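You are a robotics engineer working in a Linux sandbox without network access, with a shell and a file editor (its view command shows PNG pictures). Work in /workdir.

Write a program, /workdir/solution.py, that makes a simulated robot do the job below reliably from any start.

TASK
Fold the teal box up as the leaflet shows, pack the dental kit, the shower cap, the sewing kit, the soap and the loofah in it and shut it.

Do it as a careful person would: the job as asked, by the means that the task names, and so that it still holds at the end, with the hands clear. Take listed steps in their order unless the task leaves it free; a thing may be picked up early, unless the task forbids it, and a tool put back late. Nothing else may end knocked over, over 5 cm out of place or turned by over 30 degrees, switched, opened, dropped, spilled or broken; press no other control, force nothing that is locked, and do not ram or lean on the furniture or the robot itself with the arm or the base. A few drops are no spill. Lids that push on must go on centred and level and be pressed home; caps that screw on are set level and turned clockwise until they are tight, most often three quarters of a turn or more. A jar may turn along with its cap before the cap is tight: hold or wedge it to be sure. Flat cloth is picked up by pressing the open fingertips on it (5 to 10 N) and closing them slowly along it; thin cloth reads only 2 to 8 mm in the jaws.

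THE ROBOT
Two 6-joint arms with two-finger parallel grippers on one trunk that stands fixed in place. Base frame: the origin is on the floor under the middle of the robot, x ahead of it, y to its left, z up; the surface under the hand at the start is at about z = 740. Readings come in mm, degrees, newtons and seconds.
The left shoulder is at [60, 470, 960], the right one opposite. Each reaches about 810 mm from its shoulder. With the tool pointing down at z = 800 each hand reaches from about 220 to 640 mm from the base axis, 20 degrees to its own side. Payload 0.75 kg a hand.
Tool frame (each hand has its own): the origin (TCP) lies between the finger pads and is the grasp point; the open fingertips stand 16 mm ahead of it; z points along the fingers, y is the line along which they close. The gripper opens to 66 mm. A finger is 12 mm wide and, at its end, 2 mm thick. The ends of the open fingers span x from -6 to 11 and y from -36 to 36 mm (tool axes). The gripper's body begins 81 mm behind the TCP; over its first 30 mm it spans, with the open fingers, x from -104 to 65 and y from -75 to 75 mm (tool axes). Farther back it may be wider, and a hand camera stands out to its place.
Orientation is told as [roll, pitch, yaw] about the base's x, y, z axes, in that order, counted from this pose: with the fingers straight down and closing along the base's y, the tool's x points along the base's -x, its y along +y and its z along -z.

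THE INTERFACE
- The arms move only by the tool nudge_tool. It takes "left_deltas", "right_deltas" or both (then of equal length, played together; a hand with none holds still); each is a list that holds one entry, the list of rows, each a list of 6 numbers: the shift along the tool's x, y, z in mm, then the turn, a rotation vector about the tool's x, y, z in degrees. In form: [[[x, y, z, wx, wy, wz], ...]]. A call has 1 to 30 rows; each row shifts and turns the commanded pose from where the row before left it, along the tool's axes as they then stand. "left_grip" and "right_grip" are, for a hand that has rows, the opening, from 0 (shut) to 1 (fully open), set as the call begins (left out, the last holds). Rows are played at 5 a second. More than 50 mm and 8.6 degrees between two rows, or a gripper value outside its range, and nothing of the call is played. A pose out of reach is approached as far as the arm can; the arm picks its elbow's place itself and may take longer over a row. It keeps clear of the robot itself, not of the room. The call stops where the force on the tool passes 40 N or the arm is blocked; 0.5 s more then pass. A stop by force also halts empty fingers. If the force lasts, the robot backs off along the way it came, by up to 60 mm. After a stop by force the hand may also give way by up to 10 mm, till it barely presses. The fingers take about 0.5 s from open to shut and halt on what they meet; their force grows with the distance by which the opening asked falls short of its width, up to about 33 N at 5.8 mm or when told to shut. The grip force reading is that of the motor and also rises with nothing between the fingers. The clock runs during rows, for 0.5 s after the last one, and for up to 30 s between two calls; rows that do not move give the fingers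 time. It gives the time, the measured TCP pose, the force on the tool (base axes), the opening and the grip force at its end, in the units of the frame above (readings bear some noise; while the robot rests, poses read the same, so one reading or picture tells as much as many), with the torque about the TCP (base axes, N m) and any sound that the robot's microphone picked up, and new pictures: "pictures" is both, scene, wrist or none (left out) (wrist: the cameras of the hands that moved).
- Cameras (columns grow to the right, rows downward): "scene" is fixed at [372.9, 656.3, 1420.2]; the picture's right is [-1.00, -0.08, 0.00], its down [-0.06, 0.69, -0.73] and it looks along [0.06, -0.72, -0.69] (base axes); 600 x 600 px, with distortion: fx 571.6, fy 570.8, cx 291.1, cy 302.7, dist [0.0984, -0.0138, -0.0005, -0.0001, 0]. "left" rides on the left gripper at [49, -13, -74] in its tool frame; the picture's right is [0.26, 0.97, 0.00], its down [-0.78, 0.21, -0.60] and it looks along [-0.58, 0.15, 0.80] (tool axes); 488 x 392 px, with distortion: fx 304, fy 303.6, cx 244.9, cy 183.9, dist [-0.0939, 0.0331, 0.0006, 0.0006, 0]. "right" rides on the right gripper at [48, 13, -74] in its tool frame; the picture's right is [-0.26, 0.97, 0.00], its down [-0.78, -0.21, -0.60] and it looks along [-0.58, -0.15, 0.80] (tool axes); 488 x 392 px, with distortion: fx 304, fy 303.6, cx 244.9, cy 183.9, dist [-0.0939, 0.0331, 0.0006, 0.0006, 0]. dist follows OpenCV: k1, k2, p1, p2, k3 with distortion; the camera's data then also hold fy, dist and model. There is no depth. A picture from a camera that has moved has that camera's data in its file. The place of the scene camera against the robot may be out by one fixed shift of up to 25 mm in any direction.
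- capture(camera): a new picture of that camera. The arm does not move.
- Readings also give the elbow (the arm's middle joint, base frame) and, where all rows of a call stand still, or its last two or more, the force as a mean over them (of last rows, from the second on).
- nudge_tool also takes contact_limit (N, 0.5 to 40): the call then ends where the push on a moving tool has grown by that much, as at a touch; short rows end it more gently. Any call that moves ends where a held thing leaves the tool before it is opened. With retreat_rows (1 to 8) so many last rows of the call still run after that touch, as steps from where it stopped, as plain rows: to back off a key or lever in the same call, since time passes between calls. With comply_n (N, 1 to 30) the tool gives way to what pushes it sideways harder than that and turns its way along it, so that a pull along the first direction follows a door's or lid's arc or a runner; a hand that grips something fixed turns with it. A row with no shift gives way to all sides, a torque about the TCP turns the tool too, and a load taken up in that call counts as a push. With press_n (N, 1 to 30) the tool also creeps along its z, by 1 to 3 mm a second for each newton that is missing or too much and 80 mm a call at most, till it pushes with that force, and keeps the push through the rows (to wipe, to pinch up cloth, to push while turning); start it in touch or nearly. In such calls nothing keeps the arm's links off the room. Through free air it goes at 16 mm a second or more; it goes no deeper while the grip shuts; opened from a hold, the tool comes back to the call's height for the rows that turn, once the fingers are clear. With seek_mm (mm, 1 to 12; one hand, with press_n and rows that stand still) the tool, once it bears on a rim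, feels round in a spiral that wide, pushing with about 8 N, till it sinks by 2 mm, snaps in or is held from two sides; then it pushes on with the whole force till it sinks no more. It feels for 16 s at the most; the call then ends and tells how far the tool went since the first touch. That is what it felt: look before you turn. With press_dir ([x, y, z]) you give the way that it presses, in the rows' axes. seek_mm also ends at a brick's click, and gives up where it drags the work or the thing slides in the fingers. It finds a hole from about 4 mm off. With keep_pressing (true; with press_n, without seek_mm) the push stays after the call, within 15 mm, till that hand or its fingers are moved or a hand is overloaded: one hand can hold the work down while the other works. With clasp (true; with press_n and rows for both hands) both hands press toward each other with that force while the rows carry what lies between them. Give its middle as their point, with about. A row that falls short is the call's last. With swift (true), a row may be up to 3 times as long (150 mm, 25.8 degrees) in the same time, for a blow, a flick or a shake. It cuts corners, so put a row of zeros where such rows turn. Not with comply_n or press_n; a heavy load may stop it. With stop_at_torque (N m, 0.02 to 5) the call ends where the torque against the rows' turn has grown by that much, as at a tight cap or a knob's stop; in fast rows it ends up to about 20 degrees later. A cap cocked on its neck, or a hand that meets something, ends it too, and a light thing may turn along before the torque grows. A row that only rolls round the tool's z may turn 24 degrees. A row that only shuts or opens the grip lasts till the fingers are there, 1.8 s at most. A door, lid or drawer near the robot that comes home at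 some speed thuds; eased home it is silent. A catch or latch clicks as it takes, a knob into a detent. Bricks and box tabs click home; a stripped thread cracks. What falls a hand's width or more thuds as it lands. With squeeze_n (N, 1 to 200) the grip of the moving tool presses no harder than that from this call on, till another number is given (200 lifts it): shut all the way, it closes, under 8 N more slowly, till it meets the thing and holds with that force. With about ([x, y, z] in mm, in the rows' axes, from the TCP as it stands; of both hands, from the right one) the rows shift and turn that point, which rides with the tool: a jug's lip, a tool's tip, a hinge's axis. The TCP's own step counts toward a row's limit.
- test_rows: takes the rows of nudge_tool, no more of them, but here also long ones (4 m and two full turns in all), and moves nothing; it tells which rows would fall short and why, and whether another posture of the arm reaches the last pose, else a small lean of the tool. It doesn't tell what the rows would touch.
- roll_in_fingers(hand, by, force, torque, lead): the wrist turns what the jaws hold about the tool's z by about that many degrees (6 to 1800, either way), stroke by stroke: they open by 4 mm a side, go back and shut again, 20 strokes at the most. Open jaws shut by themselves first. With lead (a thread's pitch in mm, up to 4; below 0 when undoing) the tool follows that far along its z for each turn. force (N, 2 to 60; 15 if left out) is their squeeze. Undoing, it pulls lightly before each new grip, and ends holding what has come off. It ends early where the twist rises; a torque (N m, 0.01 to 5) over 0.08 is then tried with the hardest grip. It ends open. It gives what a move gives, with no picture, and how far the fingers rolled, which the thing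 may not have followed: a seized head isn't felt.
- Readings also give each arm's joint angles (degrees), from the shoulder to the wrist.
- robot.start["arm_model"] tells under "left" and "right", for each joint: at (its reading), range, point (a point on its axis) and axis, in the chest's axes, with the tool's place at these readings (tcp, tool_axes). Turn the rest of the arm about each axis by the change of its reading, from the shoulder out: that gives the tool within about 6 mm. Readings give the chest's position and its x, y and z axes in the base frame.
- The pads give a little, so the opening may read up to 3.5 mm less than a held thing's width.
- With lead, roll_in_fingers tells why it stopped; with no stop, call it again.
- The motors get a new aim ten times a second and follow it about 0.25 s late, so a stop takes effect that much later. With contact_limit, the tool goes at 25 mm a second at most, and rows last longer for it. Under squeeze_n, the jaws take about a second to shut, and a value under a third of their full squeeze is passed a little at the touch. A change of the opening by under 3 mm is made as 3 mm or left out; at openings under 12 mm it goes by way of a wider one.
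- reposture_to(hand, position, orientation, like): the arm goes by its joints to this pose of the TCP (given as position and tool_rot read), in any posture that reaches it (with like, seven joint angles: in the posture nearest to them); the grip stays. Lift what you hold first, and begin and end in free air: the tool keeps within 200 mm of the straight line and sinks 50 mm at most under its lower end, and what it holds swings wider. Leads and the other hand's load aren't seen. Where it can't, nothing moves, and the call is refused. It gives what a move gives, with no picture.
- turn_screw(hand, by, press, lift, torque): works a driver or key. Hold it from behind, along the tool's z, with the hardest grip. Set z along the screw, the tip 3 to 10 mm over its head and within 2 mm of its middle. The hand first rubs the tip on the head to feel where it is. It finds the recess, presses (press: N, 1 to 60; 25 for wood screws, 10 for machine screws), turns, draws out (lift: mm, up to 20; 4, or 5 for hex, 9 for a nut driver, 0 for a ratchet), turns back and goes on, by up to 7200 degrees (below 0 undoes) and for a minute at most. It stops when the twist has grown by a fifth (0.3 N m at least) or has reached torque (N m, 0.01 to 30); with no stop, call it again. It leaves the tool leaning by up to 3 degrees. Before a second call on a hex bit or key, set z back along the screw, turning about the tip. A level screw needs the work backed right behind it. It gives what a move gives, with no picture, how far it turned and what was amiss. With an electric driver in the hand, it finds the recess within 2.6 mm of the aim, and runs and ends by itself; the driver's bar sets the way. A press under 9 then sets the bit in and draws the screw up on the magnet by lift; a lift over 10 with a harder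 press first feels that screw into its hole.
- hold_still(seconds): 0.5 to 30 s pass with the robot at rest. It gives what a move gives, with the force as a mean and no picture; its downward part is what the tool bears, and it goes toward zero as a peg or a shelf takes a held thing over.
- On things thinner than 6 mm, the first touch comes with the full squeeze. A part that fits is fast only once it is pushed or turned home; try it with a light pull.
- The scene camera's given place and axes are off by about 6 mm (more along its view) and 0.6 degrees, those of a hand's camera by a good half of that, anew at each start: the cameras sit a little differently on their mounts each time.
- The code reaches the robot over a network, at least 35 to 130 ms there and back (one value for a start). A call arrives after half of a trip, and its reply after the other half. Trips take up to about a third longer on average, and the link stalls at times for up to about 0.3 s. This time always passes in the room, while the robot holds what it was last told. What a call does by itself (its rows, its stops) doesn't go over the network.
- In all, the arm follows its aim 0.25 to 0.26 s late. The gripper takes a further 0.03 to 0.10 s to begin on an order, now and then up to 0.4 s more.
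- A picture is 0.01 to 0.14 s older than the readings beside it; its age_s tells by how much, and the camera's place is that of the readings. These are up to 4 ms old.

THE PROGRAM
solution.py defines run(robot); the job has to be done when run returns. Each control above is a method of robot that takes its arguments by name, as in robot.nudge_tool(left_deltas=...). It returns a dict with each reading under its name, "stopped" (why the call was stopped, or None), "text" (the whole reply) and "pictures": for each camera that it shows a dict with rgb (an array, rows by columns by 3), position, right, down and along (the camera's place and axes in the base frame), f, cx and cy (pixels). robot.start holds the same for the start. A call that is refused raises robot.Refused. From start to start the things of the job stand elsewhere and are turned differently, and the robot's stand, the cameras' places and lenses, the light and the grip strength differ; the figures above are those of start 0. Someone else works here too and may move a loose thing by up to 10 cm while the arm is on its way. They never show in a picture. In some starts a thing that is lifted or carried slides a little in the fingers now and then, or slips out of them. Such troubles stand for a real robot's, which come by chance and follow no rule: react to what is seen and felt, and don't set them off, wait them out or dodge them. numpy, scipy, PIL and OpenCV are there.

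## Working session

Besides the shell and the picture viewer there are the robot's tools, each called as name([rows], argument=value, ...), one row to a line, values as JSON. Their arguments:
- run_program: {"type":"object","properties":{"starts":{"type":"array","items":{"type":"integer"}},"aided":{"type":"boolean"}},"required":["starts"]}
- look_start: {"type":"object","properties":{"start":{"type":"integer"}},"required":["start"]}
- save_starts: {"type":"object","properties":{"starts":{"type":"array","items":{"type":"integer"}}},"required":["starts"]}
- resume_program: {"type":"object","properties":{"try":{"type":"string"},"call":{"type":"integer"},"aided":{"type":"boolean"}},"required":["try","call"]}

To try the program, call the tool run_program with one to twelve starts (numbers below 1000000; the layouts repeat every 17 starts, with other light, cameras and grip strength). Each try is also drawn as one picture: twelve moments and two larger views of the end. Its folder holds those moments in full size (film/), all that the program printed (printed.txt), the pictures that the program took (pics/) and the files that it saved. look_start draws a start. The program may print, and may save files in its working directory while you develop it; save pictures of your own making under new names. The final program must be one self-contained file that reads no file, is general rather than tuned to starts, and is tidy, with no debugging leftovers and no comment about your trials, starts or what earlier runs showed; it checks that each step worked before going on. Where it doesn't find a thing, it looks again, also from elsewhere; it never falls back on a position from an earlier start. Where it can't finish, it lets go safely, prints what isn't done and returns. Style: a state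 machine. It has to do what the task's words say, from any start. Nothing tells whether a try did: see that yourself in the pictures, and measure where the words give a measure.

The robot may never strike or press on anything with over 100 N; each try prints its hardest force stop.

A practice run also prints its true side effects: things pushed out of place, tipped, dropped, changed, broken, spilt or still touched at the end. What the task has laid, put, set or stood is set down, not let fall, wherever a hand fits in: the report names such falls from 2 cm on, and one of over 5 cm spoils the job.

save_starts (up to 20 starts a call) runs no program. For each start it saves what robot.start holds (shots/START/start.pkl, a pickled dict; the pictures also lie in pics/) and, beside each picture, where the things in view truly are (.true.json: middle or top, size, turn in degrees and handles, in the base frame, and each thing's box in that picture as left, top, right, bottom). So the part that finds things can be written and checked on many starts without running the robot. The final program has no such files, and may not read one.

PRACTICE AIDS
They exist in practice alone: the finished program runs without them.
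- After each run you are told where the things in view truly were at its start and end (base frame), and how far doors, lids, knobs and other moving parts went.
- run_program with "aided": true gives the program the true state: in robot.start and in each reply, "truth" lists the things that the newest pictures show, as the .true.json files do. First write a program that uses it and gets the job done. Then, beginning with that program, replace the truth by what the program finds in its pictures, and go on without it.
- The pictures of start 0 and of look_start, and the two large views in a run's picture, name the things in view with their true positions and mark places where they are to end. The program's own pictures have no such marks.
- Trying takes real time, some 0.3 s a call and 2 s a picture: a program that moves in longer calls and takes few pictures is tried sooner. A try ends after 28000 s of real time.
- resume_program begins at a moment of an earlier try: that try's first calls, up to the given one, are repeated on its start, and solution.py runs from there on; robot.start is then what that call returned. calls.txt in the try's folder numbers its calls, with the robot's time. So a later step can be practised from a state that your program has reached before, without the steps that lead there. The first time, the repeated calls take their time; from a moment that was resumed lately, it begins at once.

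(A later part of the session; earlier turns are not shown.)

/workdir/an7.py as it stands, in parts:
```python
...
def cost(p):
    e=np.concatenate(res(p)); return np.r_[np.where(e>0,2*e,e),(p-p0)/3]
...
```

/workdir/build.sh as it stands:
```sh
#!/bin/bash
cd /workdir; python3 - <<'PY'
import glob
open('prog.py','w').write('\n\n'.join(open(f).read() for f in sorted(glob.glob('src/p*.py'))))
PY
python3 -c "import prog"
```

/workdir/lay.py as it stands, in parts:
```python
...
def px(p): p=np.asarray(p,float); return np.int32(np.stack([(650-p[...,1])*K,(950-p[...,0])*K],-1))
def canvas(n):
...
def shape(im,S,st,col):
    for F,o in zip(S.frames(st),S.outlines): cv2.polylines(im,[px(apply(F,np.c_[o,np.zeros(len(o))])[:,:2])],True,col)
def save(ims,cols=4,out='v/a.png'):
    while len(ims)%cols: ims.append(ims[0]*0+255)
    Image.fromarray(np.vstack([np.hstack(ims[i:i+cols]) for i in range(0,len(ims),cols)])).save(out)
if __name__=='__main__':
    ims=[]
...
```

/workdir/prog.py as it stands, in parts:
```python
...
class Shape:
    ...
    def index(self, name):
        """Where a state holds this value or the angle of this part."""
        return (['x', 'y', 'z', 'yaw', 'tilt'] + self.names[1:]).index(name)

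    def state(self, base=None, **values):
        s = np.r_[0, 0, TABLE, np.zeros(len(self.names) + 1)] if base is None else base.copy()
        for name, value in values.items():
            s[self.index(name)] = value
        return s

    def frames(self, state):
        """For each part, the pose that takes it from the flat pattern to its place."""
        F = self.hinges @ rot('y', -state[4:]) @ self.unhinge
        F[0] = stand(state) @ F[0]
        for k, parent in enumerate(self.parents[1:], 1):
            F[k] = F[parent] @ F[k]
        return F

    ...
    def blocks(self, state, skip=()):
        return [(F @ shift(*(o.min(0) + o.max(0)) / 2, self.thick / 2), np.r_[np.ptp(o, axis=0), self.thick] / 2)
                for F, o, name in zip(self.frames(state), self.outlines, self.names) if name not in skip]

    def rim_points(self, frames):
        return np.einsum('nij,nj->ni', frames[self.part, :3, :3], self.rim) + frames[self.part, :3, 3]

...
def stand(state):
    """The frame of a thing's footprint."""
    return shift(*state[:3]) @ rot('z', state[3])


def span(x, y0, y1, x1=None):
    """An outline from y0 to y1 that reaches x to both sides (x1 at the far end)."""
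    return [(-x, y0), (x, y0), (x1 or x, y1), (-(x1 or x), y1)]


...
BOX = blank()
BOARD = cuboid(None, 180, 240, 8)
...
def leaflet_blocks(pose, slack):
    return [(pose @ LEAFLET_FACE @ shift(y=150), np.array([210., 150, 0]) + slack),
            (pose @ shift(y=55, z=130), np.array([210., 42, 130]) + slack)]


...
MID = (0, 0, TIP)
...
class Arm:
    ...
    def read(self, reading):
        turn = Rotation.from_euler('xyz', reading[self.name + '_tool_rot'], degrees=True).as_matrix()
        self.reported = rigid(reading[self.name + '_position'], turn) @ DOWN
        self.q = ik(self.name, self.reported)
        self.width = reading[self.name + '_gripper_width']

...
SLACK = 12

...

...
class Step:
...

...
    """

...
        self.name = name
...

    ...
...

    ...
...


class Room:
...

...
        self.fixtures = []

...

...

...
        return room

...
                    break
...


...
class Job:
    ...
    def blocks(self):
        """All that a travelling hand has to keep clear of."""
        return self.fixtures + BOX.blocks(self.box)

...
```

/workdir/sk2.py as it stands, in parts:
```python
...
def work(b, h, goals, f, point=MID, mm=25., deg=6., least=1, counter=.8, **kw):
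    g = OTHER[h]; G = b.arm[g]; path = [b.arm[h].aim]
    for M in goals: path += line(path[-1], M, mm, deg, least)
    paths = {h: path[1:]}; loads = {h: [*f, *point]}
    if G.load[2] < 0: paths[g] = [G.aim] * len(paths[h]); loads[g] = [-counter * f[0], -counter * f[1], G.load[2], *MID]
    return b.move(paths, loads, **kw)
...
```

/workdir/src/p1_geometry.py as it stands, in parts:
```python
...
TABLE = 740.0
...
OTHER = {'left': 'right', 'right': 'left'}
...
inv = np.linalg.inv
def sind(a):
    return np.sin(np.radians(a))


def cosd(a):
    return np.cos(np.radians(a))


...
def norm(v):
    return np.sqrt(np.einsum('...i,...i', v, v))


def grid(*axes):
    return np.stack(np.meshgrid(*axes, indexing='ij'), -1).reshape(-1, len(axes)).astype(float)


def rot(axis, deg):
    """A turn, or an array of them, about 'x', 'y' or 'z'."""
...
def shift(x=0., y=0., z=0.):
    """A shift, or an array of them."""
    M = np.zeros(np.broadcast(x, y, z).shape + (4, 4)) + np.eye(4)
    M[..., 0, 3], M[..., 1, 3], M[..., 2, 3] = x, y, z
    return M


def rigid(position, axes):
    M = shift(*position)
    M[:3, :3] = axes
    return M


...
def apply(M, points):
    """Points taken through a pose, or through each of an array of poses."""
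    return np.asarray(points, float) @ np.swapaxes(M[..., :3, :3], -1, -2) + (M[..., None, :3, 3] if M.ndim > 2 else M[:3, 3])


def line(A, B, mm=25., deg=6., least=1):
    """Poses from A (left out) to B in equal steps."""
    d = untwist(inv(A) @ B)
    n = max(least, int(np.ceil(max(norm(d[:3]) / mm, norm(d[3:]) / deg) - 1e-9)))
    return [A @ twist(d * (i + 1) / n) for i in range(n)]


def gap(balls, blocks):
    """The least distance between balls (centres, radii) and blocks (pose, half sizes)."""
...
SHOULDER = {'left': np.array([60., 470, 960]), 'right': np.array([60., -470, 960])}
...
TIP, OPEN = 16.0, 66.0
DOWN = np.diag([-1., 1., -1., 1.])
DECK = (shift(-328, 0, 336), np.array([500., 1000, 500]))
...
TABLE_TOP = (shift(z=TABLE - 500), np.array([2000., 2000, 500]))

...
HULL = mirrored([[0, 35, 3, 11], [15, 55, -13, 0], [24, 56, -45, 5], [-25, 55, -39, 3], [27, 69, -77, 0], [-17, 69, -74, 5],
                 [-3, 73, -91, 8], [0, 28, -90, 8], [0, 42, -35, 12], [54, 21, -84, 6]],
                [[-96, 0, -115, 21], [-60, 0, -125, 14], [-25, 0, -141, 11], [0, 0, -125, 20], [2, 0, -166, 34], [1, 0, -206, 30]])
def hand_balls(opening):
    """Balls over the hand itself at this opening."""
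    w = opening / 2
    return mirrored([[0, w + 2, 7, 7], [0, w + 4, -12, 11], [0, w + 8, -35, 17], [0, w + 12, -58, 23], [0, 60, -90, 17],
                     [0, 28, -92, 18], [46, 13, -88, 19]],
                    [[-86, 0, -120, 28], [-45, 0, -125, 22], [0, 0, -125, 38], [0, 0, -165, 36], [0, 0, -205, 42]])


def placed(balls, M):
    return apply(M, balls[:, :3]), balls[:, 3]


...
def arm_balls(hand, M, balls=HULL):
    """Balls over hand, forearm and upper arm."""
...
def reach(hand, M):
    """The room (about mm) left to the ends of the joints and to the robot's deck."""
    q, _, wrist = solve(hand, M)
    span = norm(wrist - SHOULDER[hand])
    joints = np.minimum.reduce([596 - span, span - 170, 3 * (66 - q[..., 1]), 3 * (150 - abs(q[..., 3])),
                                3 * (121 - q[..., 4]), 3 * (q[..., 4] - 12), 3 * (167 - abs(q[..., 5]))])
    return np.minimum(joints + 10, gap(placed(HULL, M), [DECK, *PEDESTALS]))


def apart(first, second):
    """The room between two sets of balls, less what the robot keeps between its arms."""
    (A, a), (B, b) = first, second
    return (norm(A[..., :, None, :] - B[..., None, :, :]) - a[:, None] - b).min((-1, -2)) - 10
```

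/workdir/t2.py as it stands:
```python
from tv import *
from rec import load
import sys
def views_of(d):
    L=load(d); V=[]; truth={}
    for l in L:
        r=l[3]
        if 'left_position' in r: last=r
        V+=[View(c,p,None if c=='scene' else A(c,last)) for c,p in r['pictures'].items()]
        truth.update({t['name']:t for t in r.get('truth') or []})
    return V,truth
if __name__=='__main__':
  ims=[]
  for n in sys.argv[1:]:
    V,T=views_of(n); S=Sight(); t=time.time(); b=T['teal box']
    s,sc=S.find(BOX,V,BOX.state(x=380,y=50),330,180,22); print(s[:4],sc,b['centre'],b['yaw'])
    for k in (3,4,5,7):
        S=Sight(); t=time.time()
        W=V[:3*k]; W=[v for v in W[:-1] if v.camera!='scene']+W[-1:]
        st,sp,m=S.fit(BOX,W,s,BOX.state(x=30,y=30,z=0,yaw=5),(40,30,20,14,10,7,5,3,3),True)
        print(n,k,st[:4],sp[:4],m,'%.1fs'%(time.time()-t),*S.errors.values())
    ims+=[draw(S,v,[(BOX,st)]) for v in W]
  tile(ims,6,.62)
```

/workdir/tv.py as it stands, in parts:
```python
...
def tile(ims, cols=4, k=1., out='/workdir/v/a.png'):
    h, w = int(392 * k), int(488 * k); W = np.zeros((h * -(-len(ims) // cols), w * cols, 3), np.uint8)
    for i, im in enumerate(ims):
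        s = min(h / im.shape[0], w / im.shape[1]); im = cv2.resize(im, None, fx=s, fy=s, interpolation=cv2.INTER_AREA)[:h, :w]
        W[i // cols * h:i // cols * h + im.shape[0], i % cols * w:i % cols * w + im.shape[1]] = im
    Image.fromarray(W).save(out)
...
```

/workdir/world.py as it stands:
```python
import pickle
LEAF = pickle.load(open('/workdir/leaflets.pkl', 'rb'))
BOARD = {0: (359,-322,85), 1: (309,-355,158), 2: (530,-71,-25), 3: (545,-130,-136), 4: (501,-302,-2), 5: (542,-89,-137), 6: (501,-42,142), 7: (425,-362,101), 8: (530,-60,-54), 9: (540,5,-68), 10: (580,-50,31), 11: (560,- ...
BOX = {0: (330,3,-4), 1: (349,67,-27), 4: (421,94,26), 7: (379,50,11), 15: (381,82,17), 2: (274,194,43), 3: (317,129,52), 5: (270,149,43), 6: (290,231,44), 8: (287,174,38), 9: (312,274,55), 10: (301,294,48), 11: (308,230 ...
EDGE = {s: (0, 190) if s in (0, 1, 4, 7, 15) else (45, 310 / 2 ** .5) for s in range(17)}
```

```bash
cd /workdir && git init -q 2>/dev/null; mv src/p5_job.py src/p7_job.py
cat > src/p5_strokes.py <<'E'
# ------------------------------------------------------------------ the folds
# A stroke is given in the frame of a crease: u across it and out, v along it, w up.

OUTER, INNER = (0, OPEN / 2, TIP), (0, -OPEN / 2 - 1, TIP)
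ACROSS = rigid((0, 0, 0), [[0, 1, 0], [1, 0, 0], [0, 0, -1]])
ROLL = 16

# The hand goes through the poses while its point pushes with the force; then it does what the duty names.
Move = namedtuple('Move', 'poses force point grip mm rows duty')


def move(*poses, force=(0, 0, 0), point=OUTER, grip=None, mm=6, rows=1, duty=None):
    return Move(poses, np.array(force, float), np.array(point, float), grip, mm, rows, duty)


def pad(u, v, w, lean=0, roll=0, yaw=0, point=OUTER):
    """The tool pose that has this point of a finger at u, v, w, with the jaws across the crease."""
    return shift(u, v, w) @ rot('z', yaw) @ rot('x', roll) @ rot('y', lean) @ ACROSS @ shift(*-np.array(point, float))


def at_rest(angle):
    """The angle to which a crease springs back from this one."""
    return .585 * angle - 4.5


def corner(s):
    """The corner of the fingertip that has got under the card."""
    return 6 * s, OPEN / 2, TIP - 12 * sind(ROLL)


def on_edge(u, w, lean, s):
    return pad(u, 12.5 * s, w, lean, -ROLL * s, 10 * s, corner(s))


def on_face(r, angle, s):
    lean, roll = np.interp(angle, (105, 165), (8, 25)), np.interp(angle, (105, 165), (ROLL, 10))
    return pad(r * cosd(angle) + 1.5 * sind(angle), 6 * s, 1.5 + r * sind(angle) - 1.5 * cosd(angle), lean, -roll * s)


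def get_under(length, s, push):
    """One corner of a fingertip lifts the card's edge by friction, and the other walks in under it."""
    first, u, w = (-6 * s, OPEN / 2, TIP), length - push / 4, 12 * sind(ROLL)

    def at(u, w, roll, yaw=-10):
        return pad(u, 0, w, 7, roll * s, yaw * s, first)

    return [move(at(length + 6, 45, 3), grip=OPEN),
            move(at(length + 6, 12, 3), mm=12),
            move(at(length + 5, 0, 3), mm=4),
            move(force=(0, 0, -7), point=first, rows=2, duty='feel'),
            move(at(u, 0, 3), force=(-push, 0, -7), point=first, mm=2),
            move(at(u, w / 2, -ROLL / 2), force=(-push, 0, -3), point=first, duty='trim'),
            move(at(u, w, -ROLL), force=(-push, 0, -3), point=first, duty='trim'),
            move(at(u, w, -ROLL, 0), on_edge(u, w + 1, 7, s), force=(-push, 0, 0), point=corner(s), mm=25, duty='untrim')]


def lift(length, start, s, push):
    """Raises a panel by its edge from where it rests to 55 degrees."""
    def at(angle, out=0):
        return on_edge((length - 2) * cosd(angle) + 1.5 * sind(angle) + out, length * sind(angle), min(15, 250 * angle / length * .2 + 3), s)

    first = np.degrees(5 / length)
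    if start < first:
        moves = get_under(length, s, push)
    else:
        below = max(min(start, 55) - 2 * first, first / 2)
        moves = [move(shift(z=55) @ at(below, 12), grip=OPEN), move(at(below, 12), mm=12)]
    angles = [a for a in (2 * first, 3.2 * first, 25, 35, 45, 55) if a > min(start, 54)]
    return moves + [move(*map(at, angles), force=(-.8 * push, 0, 0), point=corner(s), mm=length / 13)]


def bend(length, r, start, top, press, s):
    """Folds a short panel over to the top angle, so that it springs back to about upright."""
    moves = lift(length, start, s, 10)
    for angles, force in (((78,), (-5, 0, -1)), ((95, 115), (-6, 0, -3)), ((130, 145), (-4, 0, -6)), ((160, 176), (-1, 0, -press))):
        if angles[0] < top:
            moves.append(move(*[on_face(r, min(a, top), s) for a in angles], force=force))
    last = moves[-1]
    back = [on_face(r, a, s) for a in (150, 125, 100, 80, 60) if at_rest(top) - 30 < a < top]
    return moves + [move(force=last.force, rows=10, duty='gauge'), move(*back, mm=10), move(shift(z=60) @ back[-1], mm=25)]


def twist_ear(start, turn):
    """Pinches an ear by its upper edge and twists it far round; u, v, w are those of its upright hinge."""
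    def at(angle, w=38):
        return rot('z', angle * turn) @ pad(0, 40 * turn, w, point=MID)

    start = np.clip(start + 15, -20, 80)
    return [move(at(start, 75), grip=60 if start < 60 else 36),
            move(at(start), mm=12),
            move(grip=0, rows=3, duty='pinched'),
            move(*map(at, np.linspace(start, 168, 12)[1:]), mm=25),
            move(rows=8, duty='pinched'),
            move(*map(at, np.linspace(168, 90, 6)[1:]), mm=25),
            move(grip=30, rows=2),
            move(at(90, 95), mm=25)]


def raise_front(bent, s):
    """Breaks the crease at the top of the front wall, then raises the wall."""
    def at(u, w, lean):
        return pad(u, 6 * s, w, lean, -8 * s)

    if bent:
        moves = [move(at(80, 75, 10), grip=OPEN), move(at(80, 30, 10), at(66, 12, 20), mm=10)]
    else:
        moves = get_under(107.7, s, 7) + [
            move(on_edge(105, 12, 10, s), on_edge(102, 24, 15, s), on_edge(96, 36, 15, s), force=(-5, 0, 0), point=corner(s), mm=5),
            move(on_edge(84, 40, 8, s), on_edge(74, 38, 5, s), force=(-7, 0, -2), point=corner(s), mm=5),
            move(at(55, 38, 0), at(34, 36, 0), force=(-6, 0, -2), mm=5),
            move(at(64, 30, 10), at(64, 12, 20), mm=8)]
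    return moves + [move(at(58, 4, 22), force=(-5, 0, -1), mm=5),
                    move(at(54, 8, 22), at(52, 15, 22), force=(-7, 0, 3), mm=5),
                    move(at(46, 25, 20), at(36, 33, 15), force=(-6, 0, 2), mm=5),
                    move(at(20, 38, 8), at(6, 40, 5), force=(-6, 0, 0), mm=5),
                    move(at(30, 40, 0), at(55, 45, 0), mm=14),
                    move(at(60, 120, 0), mm=25)]


def roll_over(front, rolled, roll):
    """Rolls the inner wall over the ears, pinches it against the front wall and leans its tabs into the slots."""
    def on(front, turn, out=0):
        a = front + turn
        u, w = 51.1 * cosd(front) + 46 * cosd(a) + 1.5 * sind(a), 1.5 + 51.1 * sind(front) + 46 * sind(a) - 1.5 * cosd(a)
        return pad(u + out, 0, w, roll=roll, point=INNER)

    def astride(u, w, lean=0):
        return pad(u, 0, w, lean, roll, point=MID)

    if rolled:
        moves = [move(astride(-16, 85), grip=OPEN), move(astride(-16, 22), mm=10), move(grip=44, rows=2)]
    else:
        moves = [move(shift(z=45) @ on(front - 15, 60, 5), grip=OPEN),
                 move(on(front - 15, 60, 5), mm=12),
                 move(on(45, 60), on(62, 70), force=(-1.5, 0, -1), point=INNER),
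                 move(on(74, 80), force=(-1, 0, -2), point=INNER),
                 move(on(78, 92), on(82, 105), force=(0, 0, -4), point=INNER),
                 move(astride(-16, 48), grip=44, force=(0, 0, -4), point=MID, mm=4, rows=3),
                 move(astride(-16, 22), force=(0, 0, -4), point=MID, mm=4)]
    return moves + [move(astride(-7, 16), grip=26, rows=4),
                    move(astride(-3.4, 6), grip=12, rows=4),
                    move(grip=0, rows=3),
                    move(astride(-3.4, 6, -9), rows=6),
                    move(astride(-3.4, 6), rows=3),
                    move(grip=30, rows=2),
                    move(astride(-3.4, 80), mm=20)]


def press_home(v, roll):
    """Presses the top of the front wall down until its tabs click."""
    def at(w):
        return pad(-4.5, v, w + 2 * abs(sind(roll)), 0, roll, 90, MID)

    return ([move(at(85), grip=0), move(at(65), mm=10), move(at(55), mm=4)] +
            [move(force=(0, 0, -n), point=MID, rows=4) for n in (12, 22)] + [move(at(65), mm=5), move(at(110), mm=25)])


def raise_back(start, s):
    """Lifts the whole lid by the flap's edge until the back wall stands against its ears."""
    moves = lift(257, start, s, 5)
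    return moves + [move(*[on_face(240, a, s) for a in (65, 75, 85, 95)], force=(-1, 0, 0), mm=18),
                    move(rows=5, force=(-1, 0, 0)),
                    move(*[on_face(240, a, s) for a in (85, 75, 65, 55, 45, 38)], mm=30),
                    move(shift(12, 0, 70) @ on_face(240, 38, s), mm=25)]


def shut_lid(back, lid, roll):
    """Draws the lid over by its far corner, squeezes the flap in behind the front wall and presses the lid home."""
    def on(back, lid, inset, lean=0, opening=OPEN):
        a = back + lid
        u = 51.1 * cosd(back) + (163.1 - inset) * cosd(a) + 1.5 * sind(a)
        w = 1.5 + 51.1 * sind(back) + (163.1 - inset) * sind(a) - 1.5 * cosd(a)
        return pad(u, 0, w, lean, roll, point=(0, opening / 2 + 1, TIP))

    def hook(back, lid):
        return shift(z=-22) @ on(back, lid, 0) if back + lid < 90 else on(back, lid, 24)

    swing = [(b, l) for b, l in ((55, 3), (65, 7), (75, 10), (85, 12), (90, 22), (90, 34), (90, 46), (90, 58)) if b + l > back + lid]
    start = shift(10) @ hook(back, lid)
    return [move(shift(z=80) @ start, grip=OPEN),
            move(start, mm=15),
            move(*[hook(*k) for k in swing], force=(-1, 0, -.5), mm=16),
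            move(on(90, 60, 50, 12), force=(0, 0, -1.5)),
            move(on(90, 64, 50, 0, 58), grip=58, force=(-3, 0, -1.5), rows=4),
            move(on(90, 66, 50, -7, 48), grip=48, force=(-5, 0, -1.5), rows=4),
            move(on(90, 72, 50, -13, 48), on(90, 79, 50, -20, 48), force=(-5, 0, -2), mm=4),
            move(on(90, 82, 48, 0), grip=OPEN, force=(0, 0, -2), duty='release'),
            move(on(90, 90, 44, 0), force=(0, 0, -4), mm=4),
            move(force=(0, 0, -14), rows=5),
            move(shift(z=8) @ on(90, 90, 44), mm=4),
            move(shift(z=90) @ on(90, 90, 44), mm=25)]
E
cat > src/p6_plan.py <<'E'
# ------------------------------------------------------------------ planning

SIDES = ['right', 'left']
EARS = [f'{side}_{end}_ear' for end in ('front', 'back') for side in SIDES]
LID_PARTS = ['right_wing', 'left_wing', 'flap']
STAGES = [SIDES, EARS, ['front'], ['inner'], ['tabs'], ['back'], LID_PARTS]
WALL_TOP = 54.1
ENOUGH, AMPLE = 12, 20

Stroke = namedtuple('Stroke', 'frame moves flip cost')
Plan = namedtuple('Plan', 'score margin hand stroke hold')


def poses_of(stroke):
    return stroke.frame @ np.array([M for m in stroke.moves for M in m.poses]) @ rot('z', stroke.flip)


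class Step:
    """One fold of the box in this state: the strokes that make it, and where the other hand may hold the box down.

    All is given in the frame of the box's footprint.
    """

    def __init__(self, name, state):
        self.name = name
        self.before = BOX.state(state, x=0, y=0, z=0, yaw=0, tilt=state[BOX.index('back')] * (name in LID_PARTS))
        self.strokes, self.spots, self.press, self.tilts = [], None, 0, (20, 35)
        self.swept, self.failures = [], []
        kind = ('side' if name in SIDES else 'ear' if name in EARS else 'lid_part' if name in LID_PARTS else name)
        self.after = BOX.state(self.before, **getattr(self, 'design_' + kind)())
        self.states = [self.before, *self.swept, self.after]
        self.keys = np.array([P[np.linspace(0, len(P) - 1, 14).round().astype(int)] for P in map(poses_of, self.strokes)])
        self.cost = np.array([[s.cost] for s in self.strokes], float)
        self.pair = 99 + 0 * self.cost
        if self.press:
            self.choose_holds()

    def angle(self, part):
        return self.before[BOX.index(part)]

    def add(self, frame, moves, cost=0):
        self.strokes += [Stroke(frame, moves, flip, cost) for flip in (0, 180)]

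    def sweep(self, part, passed, failed):
        self.swept += [BOX.state(self.before, **{part: a}) for a in passed]
        self.failures += [BOX.state(self.before, **{part: a}) for a in failed]

    def design_side(self):
        crease = BOX.crease(self.before, self.name)
        for v, s in itertools.product((-45, 0, 45), (1, -1)):
            self.add(crease @ shift(y=v), bend(51.5, 42, self.angle(self.name), 166, 15, s), abs(v) / 30)
        self.spots, self.press = grid(range(-60, 61, 30), (-110, -60, -30, 0, 30, 60, 110), [3]), 22
        self.sweep(self.name, (45, 125, 165), range(0, 80, 12))
        return {self.name: 88, self.name + '_front_ear': -25, self.name + '_back_ear': -25}

    def design_ear(self):
        x, y = BOX.hinges[BOX.names.index(self.name)][:2, 3]
        turn = np.sign(x * y)
        self.add(shift(x, y) @ rot('z', 0 if x > 0 else 180), twist_ear(self.angle(self.name), turn))
        self.spots, self.press = grid((-50, 0, 50), (-170, -110, -50, 0, 50, 110, 170), [3]), 15
        self.sweep(self.name, (30, 160), range(-40, 60, 15))
        return {self.name: 90}

    def design_front(self):
        for v, s in itertools.product((-20, 0, 20), (1, -1)):
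            self.add(BOX.crease(self.before, 'front') @ shift(y=v - 6 * s), raise_front(self.angle('top') > 30, s), abs(v) / 15)
        self.spots, self.press = grid(range(-60, 61, 20), (0, 20, 40, 55), [3]), 20
        self.swept = [BOX.state(self.before, front=85, top=48, inner=8)]
        self.failures = [BOX.state(self.before, front=f, top=t, inner=5) for f in (0, 20, 45) for t in (0, 25, 50) if f + t < 90]
        return dict(front=42, top=48, inner=8)

    def design_inner(self):
        rolled = self.angle('top') + self.angle('inner') > 135
        for v, roll in itertools.product((-20, 0, 20), (-10, 0, 10)):
            moves = roll_over(np.clip(self.angle('front'), 30, 55), rolled, roll)
            self.add(BOX.crease(self.before, 'front') @ shift(y=v), moves, abs(v) / 10 + abs(roll) / 4)
        self.spots, self.press = grid(range(-60, 61, 20), (20, 40, 55, 110, 170), [3]), 15
        self.swept = [BOX.state(self.before, front=85, top=80, inner=15)]
        self.failures = [BOX.state(self.before, front=f, top=t, inner=i) for f in (40, 60, 80) for t, i in ((48, 8), (50, 50), (70, 70))]
        return dict(front=90, top=82, inner=97)

    def design_tabs(self):
        for v, roll in itertools.product((-20, 0, 20), (-20, 0, 20)):
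            self.add(BOX.crease(self.before, 'front') @ shift(y=v), press_home(v, roll), abs(v) / 10 + abs(roll) / 4)
        self.failures = [BOX.state(self.before, front=f, top=50, inner=55) for f in (45, 60, 80)]
        return dict(front=90, top=90, inner=90)

    def design_back(self):
        for v, s in itertools.product((-50, 0, 50), (1, -1)):
            self.add(BOX.crease(self.before, 'back') @ shift(y=v), raise_back(self.angle('back'), s), abs(v) / 30)
        self.spots, self.press = grid(range(-60, 61, 20), (-40, -20, 0, 20), [3]), 17
        self.sweep('back', (70, 97), range(0, 40, 8))
        return dict(back=47)

    def design_lid_part(self):
        self.before[BOX.index('lid')] = 0
        top, offsets = (105, (-45, 0, 45)) if self.name == 'flap' else (172, (-20, 0, 20))
        for v, s in itertools.product(offsets, (1, -1)):
            self.add(BOX.crease(self.before, self.name) @ shift(y=v), bend(43.3, 32, self.angle(self.name), top, 9, s), abs(v) / 30)
        self.spots, self.press = grid(range(-60, 61, 30), (110, 160, 190, 220, 250, 275), [3]), 20
        self.sweep(self.name, (45, 90, top), range(0, int(at_rest(top)) - 10, 12))
        return {self.name: at_rest(top)}

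    def design_shut(self):
        for v, roll in itertools.product((-45, 0, 45), (-20, -10, 0, 10, 20)):
            moves = shut_lid(self.angle('back'), self.angle('lid'), roll)
            self.add(BOX.crease(self.before, 'back') @ shift(y=v), moves, abs(v) / 30 + abs(roll) / 5)
        self.spots, self.press, self.tilts = grid(range(-90, 91, 30), [-84], [WALL_TOP]), 15, (35, 50)
        self.swept = [BOX.state(self.before, back=90, lid=a) for a in (0, 30, 50, 64)]
        self.failures = [BOX.state(self.before, back=b, lid=a) for b in (47, 70, 88) for a in range(0, 85, 10)]
        return dict(back=90, lid=90, flap=90, right_wing=92, left_wing=92)

    def choose_holds(self):
        """Keeps the poses of the holding hand that are clear of the card and of the working hand."""
        turns = np.r_[grid([0], [0], range(0, 360, 90)), grid(range(0, 360, 45), self.tilts, range(0, 360, 90))]
        heading, tilt, spin = np.tile(turns, (len(self.spots), 1)).T
        spots = np.repeat(self.spots, len(turns), 0)
        holds = shift(*spots.T) @ shift(z=5 * sind(tilt)) @ rot('z', heading) @ rot('y', tilt) @ rot('z', spin) @ shift(z=TIP) @ DOWN
        balls = hand_balls(0)
        card = [block for s in self.states[:-1] for block in BOX.blocks(s)]
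        clear = gap(placed(balls[balls[:, 2] < 0], holds), card + [(shift(z=-500), TABLE_TOP[1])]) >= 3
        holds, spots, tilt = holds[clear], spots[clear], tilt[clear]
        hull, radii = placed(HULL, holds)
        pair = np.array([np.min([apart(placed(HULL, M), (hull, radii)) for M in keys[::2]], 0) for keys in self.keys])
        offside = np.array([abs(apply(inv(s.frame), spots)[:, 1]) for s in self.strokes]) * (self.name not in EARS + ['shut'])
        pair[offside > 90] = -99
        used = pair.max(0) >= ENOUGH
        self.holds, self.spots, self.pair = holds[used], spots[used], pair[:, used]
        self.cost = self.cost + (tilt / 7 + offside / 8)[:, used]


class Room:
    """The table with what stands on it; tells where the box may lie and how the hands can work on it."""

    def __init__(self, corners):
        self.table = cv2.convexHull(np.float32(corners)[:, :2])[:, 0].astype(float)
        self.fixtures = []

    def inside(self, points):
        """How far points lie within the part of the table that is known."""
        along = np.roll(self.table, -1, 0) - self.table
        inward = along[:, ::-1] * [-1, 1] / norm(along)[:, None]
        return (points[..., :2] @ inward.T - (self.table * inward).sum(1)).min(-1)

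    def fits(self, state, places):
        """The room (mm) around the box in this state when its footprint is at these places."""
        local = BOX.state(state, x=0, y=0, z=0, yaw=0)
        rim = BOX.rim_points(BOX.frames(local))[::7]
        raised = rim[rim[:, 2] > 12]
        room = gap((apply(places, rim), 0), self.fixtures)
        if len(raised):
            room = np.minimum(room, gap((apply(places, raised), 0), [DECK, *PEDESTALS]) + 8)
        middle = (0, 200 if local[4] > 20 else 0, 0)
        return np.minimum(room, self.inside(apply(places, [middle])[..., 0, :]) - 30)

    def free(self, hand, poses, opening=OPEN):
        """The room left to a hand at work."""
        room = reach(hand, poses)
        near = room > 0
        room[near] = np.minimum(room[near], gap(arm_balls(hand, poses[near], hand_balls(opening)), self.fixtures) + 4)
        return room

    def plan(self, step, place, least=ENOUGH, thorough=True):
        """The best way to do a step with the box at this place, if there is one."""
        keys, plans = place @ step.keys, []
        tips = apply(keys, [MID])[..., 0, :]
        footed = np.where(tips[..., 2] < TABLE + 12, self.inside(tips) + SLACK, 99).min(1)
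        for hand, other in OTHER.items():
            margin = np.minimum(np.minimum(self.free(hand, keys).min(1), footed)[:, None], step.pair)
            if step.press:
                margin[:, (margin.max(0) < least) | (self.inside(apply(place, step.spots)) < 10)] = -99
                used = margin.max(0) >= least
                margin[:, used] = np.minimum(margin[:, used], self.free(other, place @ step.holds[used], 0))
            score = np.where(margin < least, -np.inf, np.minimum(margin, 28) - step.cost)
            for k in np.argsort(-score, axis=None)[:30 if thorough else 1]:
                i, j = np.unravel_index(k, score.shape)
                if score[i, j] == -np.inf:
                    break
                hold, m = step.holds[j] if step.press else None, min(margin[i, j], 28)
                if step.press and thorough:
                    m = min(m, apart(arm_balls(hand, keys[i]), arm_balls(other, place @ hold)).min())
                if m >= least:
                    plans.append(Plan(m - step.cost[i, j], m, hand, step.strokes[i], hold))
        return max(plans, key=lambda p: p.score, default=None)
E
python3 - <<'E'
s=open('/workdir/src/p1_geometry.py').read()
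s=s.replace("TABLE_TOP = (","PEDESTALS = [(shift(*at[:2], 900), np.array([110., 110, 250])) for at in SHOULDER.values()]\nTABLE_TOP = (")
s=s.replace("gap(placed(HULL, M), [DECK]))","gap(placed(HULL, M), [DECK, *PEDESTALS]))")
open('/workdir/src/p1_geometry.py','w').write(s)
E
sed -i 's/^ENOUGH, AMPLE = 12, 20/ENOUGH, AMPLE = 12, 20\nSLACK = 12/' src/p6_plan.py
./build.sh
cat > f1.py <<'E'
from prog import *
import prog, time, pickle, sys
from world import BOX as BX, BOARD as BD, LEAF, EDGE
np.set_printoptions(precision=1, suppress=True, linewidth=200)
def room_of(n):
    b=BOX.state(x=BX[n][0],y=BX[n][1],yaw=BX[n][2]); bd=BOARD.state(x=BD[n][0],y=BD[n][1],yaw=BD[n][2]); L=stand(np.array([*LEAF[n][:2],TABLE,LEAF[n][2]]))
    R=Room(np.r_[BOX.rim_points(BOX.frames(b)),BOARD.rim_points(BOARD.frames(bd)),apply(L,np.c_[span(210,-96,96),np.zeros(4)])])
    R.fixtures=leaflet_blocks(L,10)+[(stand(bd)@shift(z=15),np.array([90,120,15.]))]
    return R,b
def steps():
    s=BOX.state(); out=[]
    for name in sum(STAGES,[])+['shut']:
        t=time.time(); st=Step(name,s); s=st.after; out.append(st); print(name,st.pair.shape,'%.1fs'%(time.time()-t))
    return out
if __name__=='__main__':
    S=steps(); G=grid(range(200,561,25),range(-150,341,25),range(-30,101,12)); P=shift(G[:,0],G[:,1],TABLE)@rot('z',G[:,2])
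    for n in map(int,sys.argv[1:]):
        R,b=room_of(n); t=time.time(); out=[]
        for st in S:
            ok=np.ones(len(P),bool)
            for s in st.states: ok[ok]=R.fits(s,P[ok])>=12
            idx=np.flatnonzero(ok); k=max(1,len(idx)//150)
            out.append('%s %d/%d'%(''.join(w[0] for w in st.name.split('_')),k*sum(R.plan(st,p,18,False) is not None for p in P[idx[::k]]),len(idx)))
        print(n,' '.join(out),'%.0fs'%(time.time()-t),flush=True)
E
python3 f1.py 0 1 10 12 13 16
```

```text
right (12, 688) 2.1s
left (12, 516) 1.8s
right_front_ear (2, 466) 0.2s
left_front_ear (2, 465) 0.2s
right_back_ear (2, 387) 0.2s
left_back_ear (2, 386) 0.2s
front (12, 271) 0.8s
inner (18, 845) 2.4s
tabs (18, 1) 0.0s
back (12, 463) 0.5s
right_wing (12, 355) 1.7s
left_wing (12, 221) 1.5s
flap (12, 258) 1.2s
shut (30, 34) 0.2sTraceback (most recent call last):
  File "/workdir/f1.py", line 18, in <module>
    R,b=room_of(n); t=time.time(); out=[]
        ~~~~~~~^^^
  File "/workdir/f1.py", line 7, in room_of
    R=Room(np.r_[BOX.rim_points(BOX.frames(b)),BOARD.rim_points(BOARD.frames(bd)),apply(L,np.c_[span(210,-96,96),np.zeros(4)])])
  File "/workdir/prog.py", line 1046, in __init__
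    self.table = cv2.convexHull(np.float32(corners)[:, :2])[:, 0].astype(float)
                 ~~~~~~~~~~~~~~^^^^^^^^^^^^^^^^^^^^^^^^^^^^
cv2.error: OpenCV(4.12.0) /io/opencv/modules/imgproc/src/convhull.cpp:143: error: (-215:Assertion failed) total >= 0 && (depth == CV_32F || depth == CV_32S) in function 'convexHull'
```

```bash
cd /workdir && sed -i 's/cv2.convexHull(np.float32(corners)\[:, :2\])/cv2.convexHull(np.float32(corners[:, :2]).copy())/' src/p6_plan.py && ./build.sh && (python3 f1.py 0 1 10 | tail -3 & python3 f1.py 12 13 16 | tail -3; wait)
```

```text
12 r 148/281 l 0/15 rfe 0/15 lfe 0/16 rbe 6/22 lbe 0/22 f 0/91 i 15/221 t 308/307 b 3/44 rw 123/563 lw 5/266 f 33/250 s 190/261 8s
13 r 228/275 l 1/9 rfe 4/9 lfe 0/14 rbe 12/18 lbe 0/18 f 13/93 i 81/260 t 336/336 b 6/67 rw 303/562 lw 43/280 f 114/253 s 234/308 8s
16 r 158/201 l 2/17 rfe 4/21 lfe 0/29 rbe 5/33 lbe 0/33 f 12/86 i 35/195 t 277/277 b 0/65 rw 231/504 lw 16/226 f 62/208 s 224/301 8s
0 r 556/686 l 19/243 rfe 103/243 lfe 84/257 rbe 252/303 lbe 154/306 f 132/495 i 280/873 t 960/955 b 30/485 rw 432/720 lw 96/520 f 204/481 s 424/701 10s
1 r 417/495 l 15/237 rfe 100/237 lfe 83/253 rbe 223/286 lbe 143/290 f 142/446 i 285/848 t 936/934 b 60/498 rw 388/636 lw 117/529 f 204/501 s 404/744 11s
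10 r 162/333 l 0/118 rfe 20/134 lfe 0/146 rbe 36/160 lbe 5/166 f 5/265 i 24/403 t 474/472 b 19/192 rw 156/707 lw 3/459 f 48/455 s 270/569 9s
```

```bash
cd /workdir && cat > f2.py <<'E'
from f1 import *
from lay import canvas, shape, save, px
S=[s for s in steps() if s.name in sys.argv[1].split(',')]
G=grid(range(220,521,15),range(-60,400,15),range(-40,111,10)); P=shift(G[:,0],G[:,1],TABLE)@rot('z',G[:,2]); ims=[]
for n in map(int,sys.argv[2:]):
    R,b=room_of(n); hull=R.table
    R.table=np.array([[900,-600],[900,900],[-600,900.]])
    for st in S:
        f=np.full(len(P),99.)
        for s in st.states: ok=f>=6; f[ok]=np.minimum(f[ok],R.fits(s,P[ok]))
        best=(0,None,None); cnt=0
        for k in np.flatnonzero(f>=6):
            p=R.plan(st,P[k],8,False)
            if p: cnt+=min(p.margin,f[k]+4)>=14; best=max(best,(min(p.margin,f[k]+4),k,p),key=lambda t:t[0])
        im=canvas(n); cv2.polylines(im,[px(hull)],True,(255,0,255))
        if best[1] is not None:
            m,k,p=best; shape(im,BOX,BOX.state(st.after,x=G[k,0],y=G[k,1],z=TABLE,yaw=G[k,2]),(0,150,150))
            for h,M in [(p.hand,P[k]@poses_of(p.stroke)[2])]+([(OTHER[p.hand],P[k]@p.hold)] if st.press else []):
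                cv2.line(im,tuple(map(int,px(M[:2,3]))),tuple(map(int,px(apply(M,[0,0,-200])[:2]))),(255,0,0) if h=='left' else (0,160,0),3)
            cv2.putText(im,'%s m%.0f n%d'%(st.name,m,cnt),(40,20),0,.5,(0,0,0))
        ims.append(im)
save(ims,len(S))
E
python3 f2.py left,left_front_ear,front,back 10 12 13 16 >/dev/null
```

```text
(no output)
```

View /workdir/v/a.png

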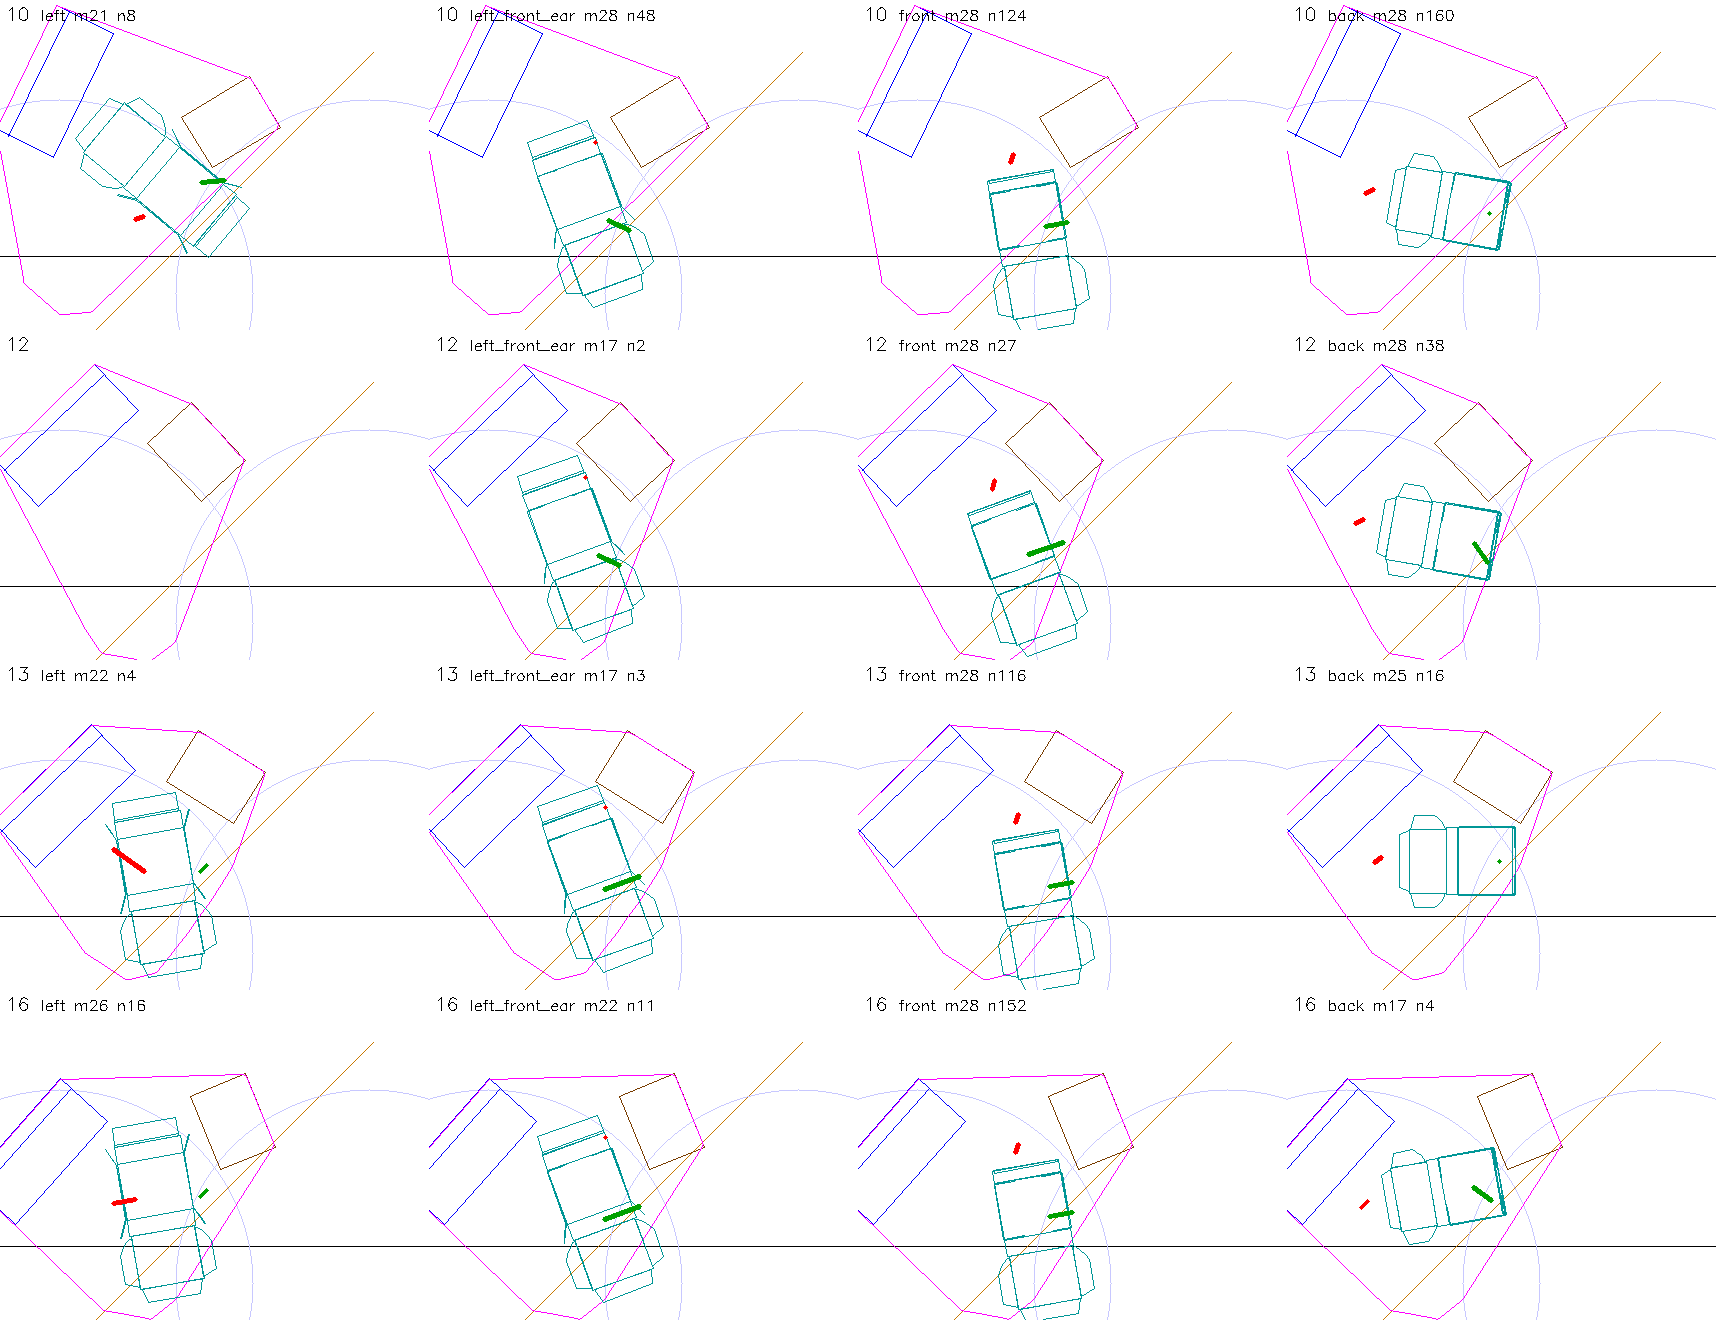

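```bash
cd /workdir && cat > t6.py <<'E'
from t2 import *
ims=[]
for d in ('059_start9','059_start11','059_start12','059_start16','059_start2'):
    V,T=views_of(d); sc=[v for v in V if v.camera=='scene']; W=[v for v in V if v.camera!='scene']
    W.sort(key=lambda v:v.given[0,2]+.5*v.given[1,2]); ims+=[v.rgb.astype(np.uint8) for v in [sc[-1]]+W[:3]]
tile(ims,4,.9)
E
python3 t6.py
```

```text
(no output)
```

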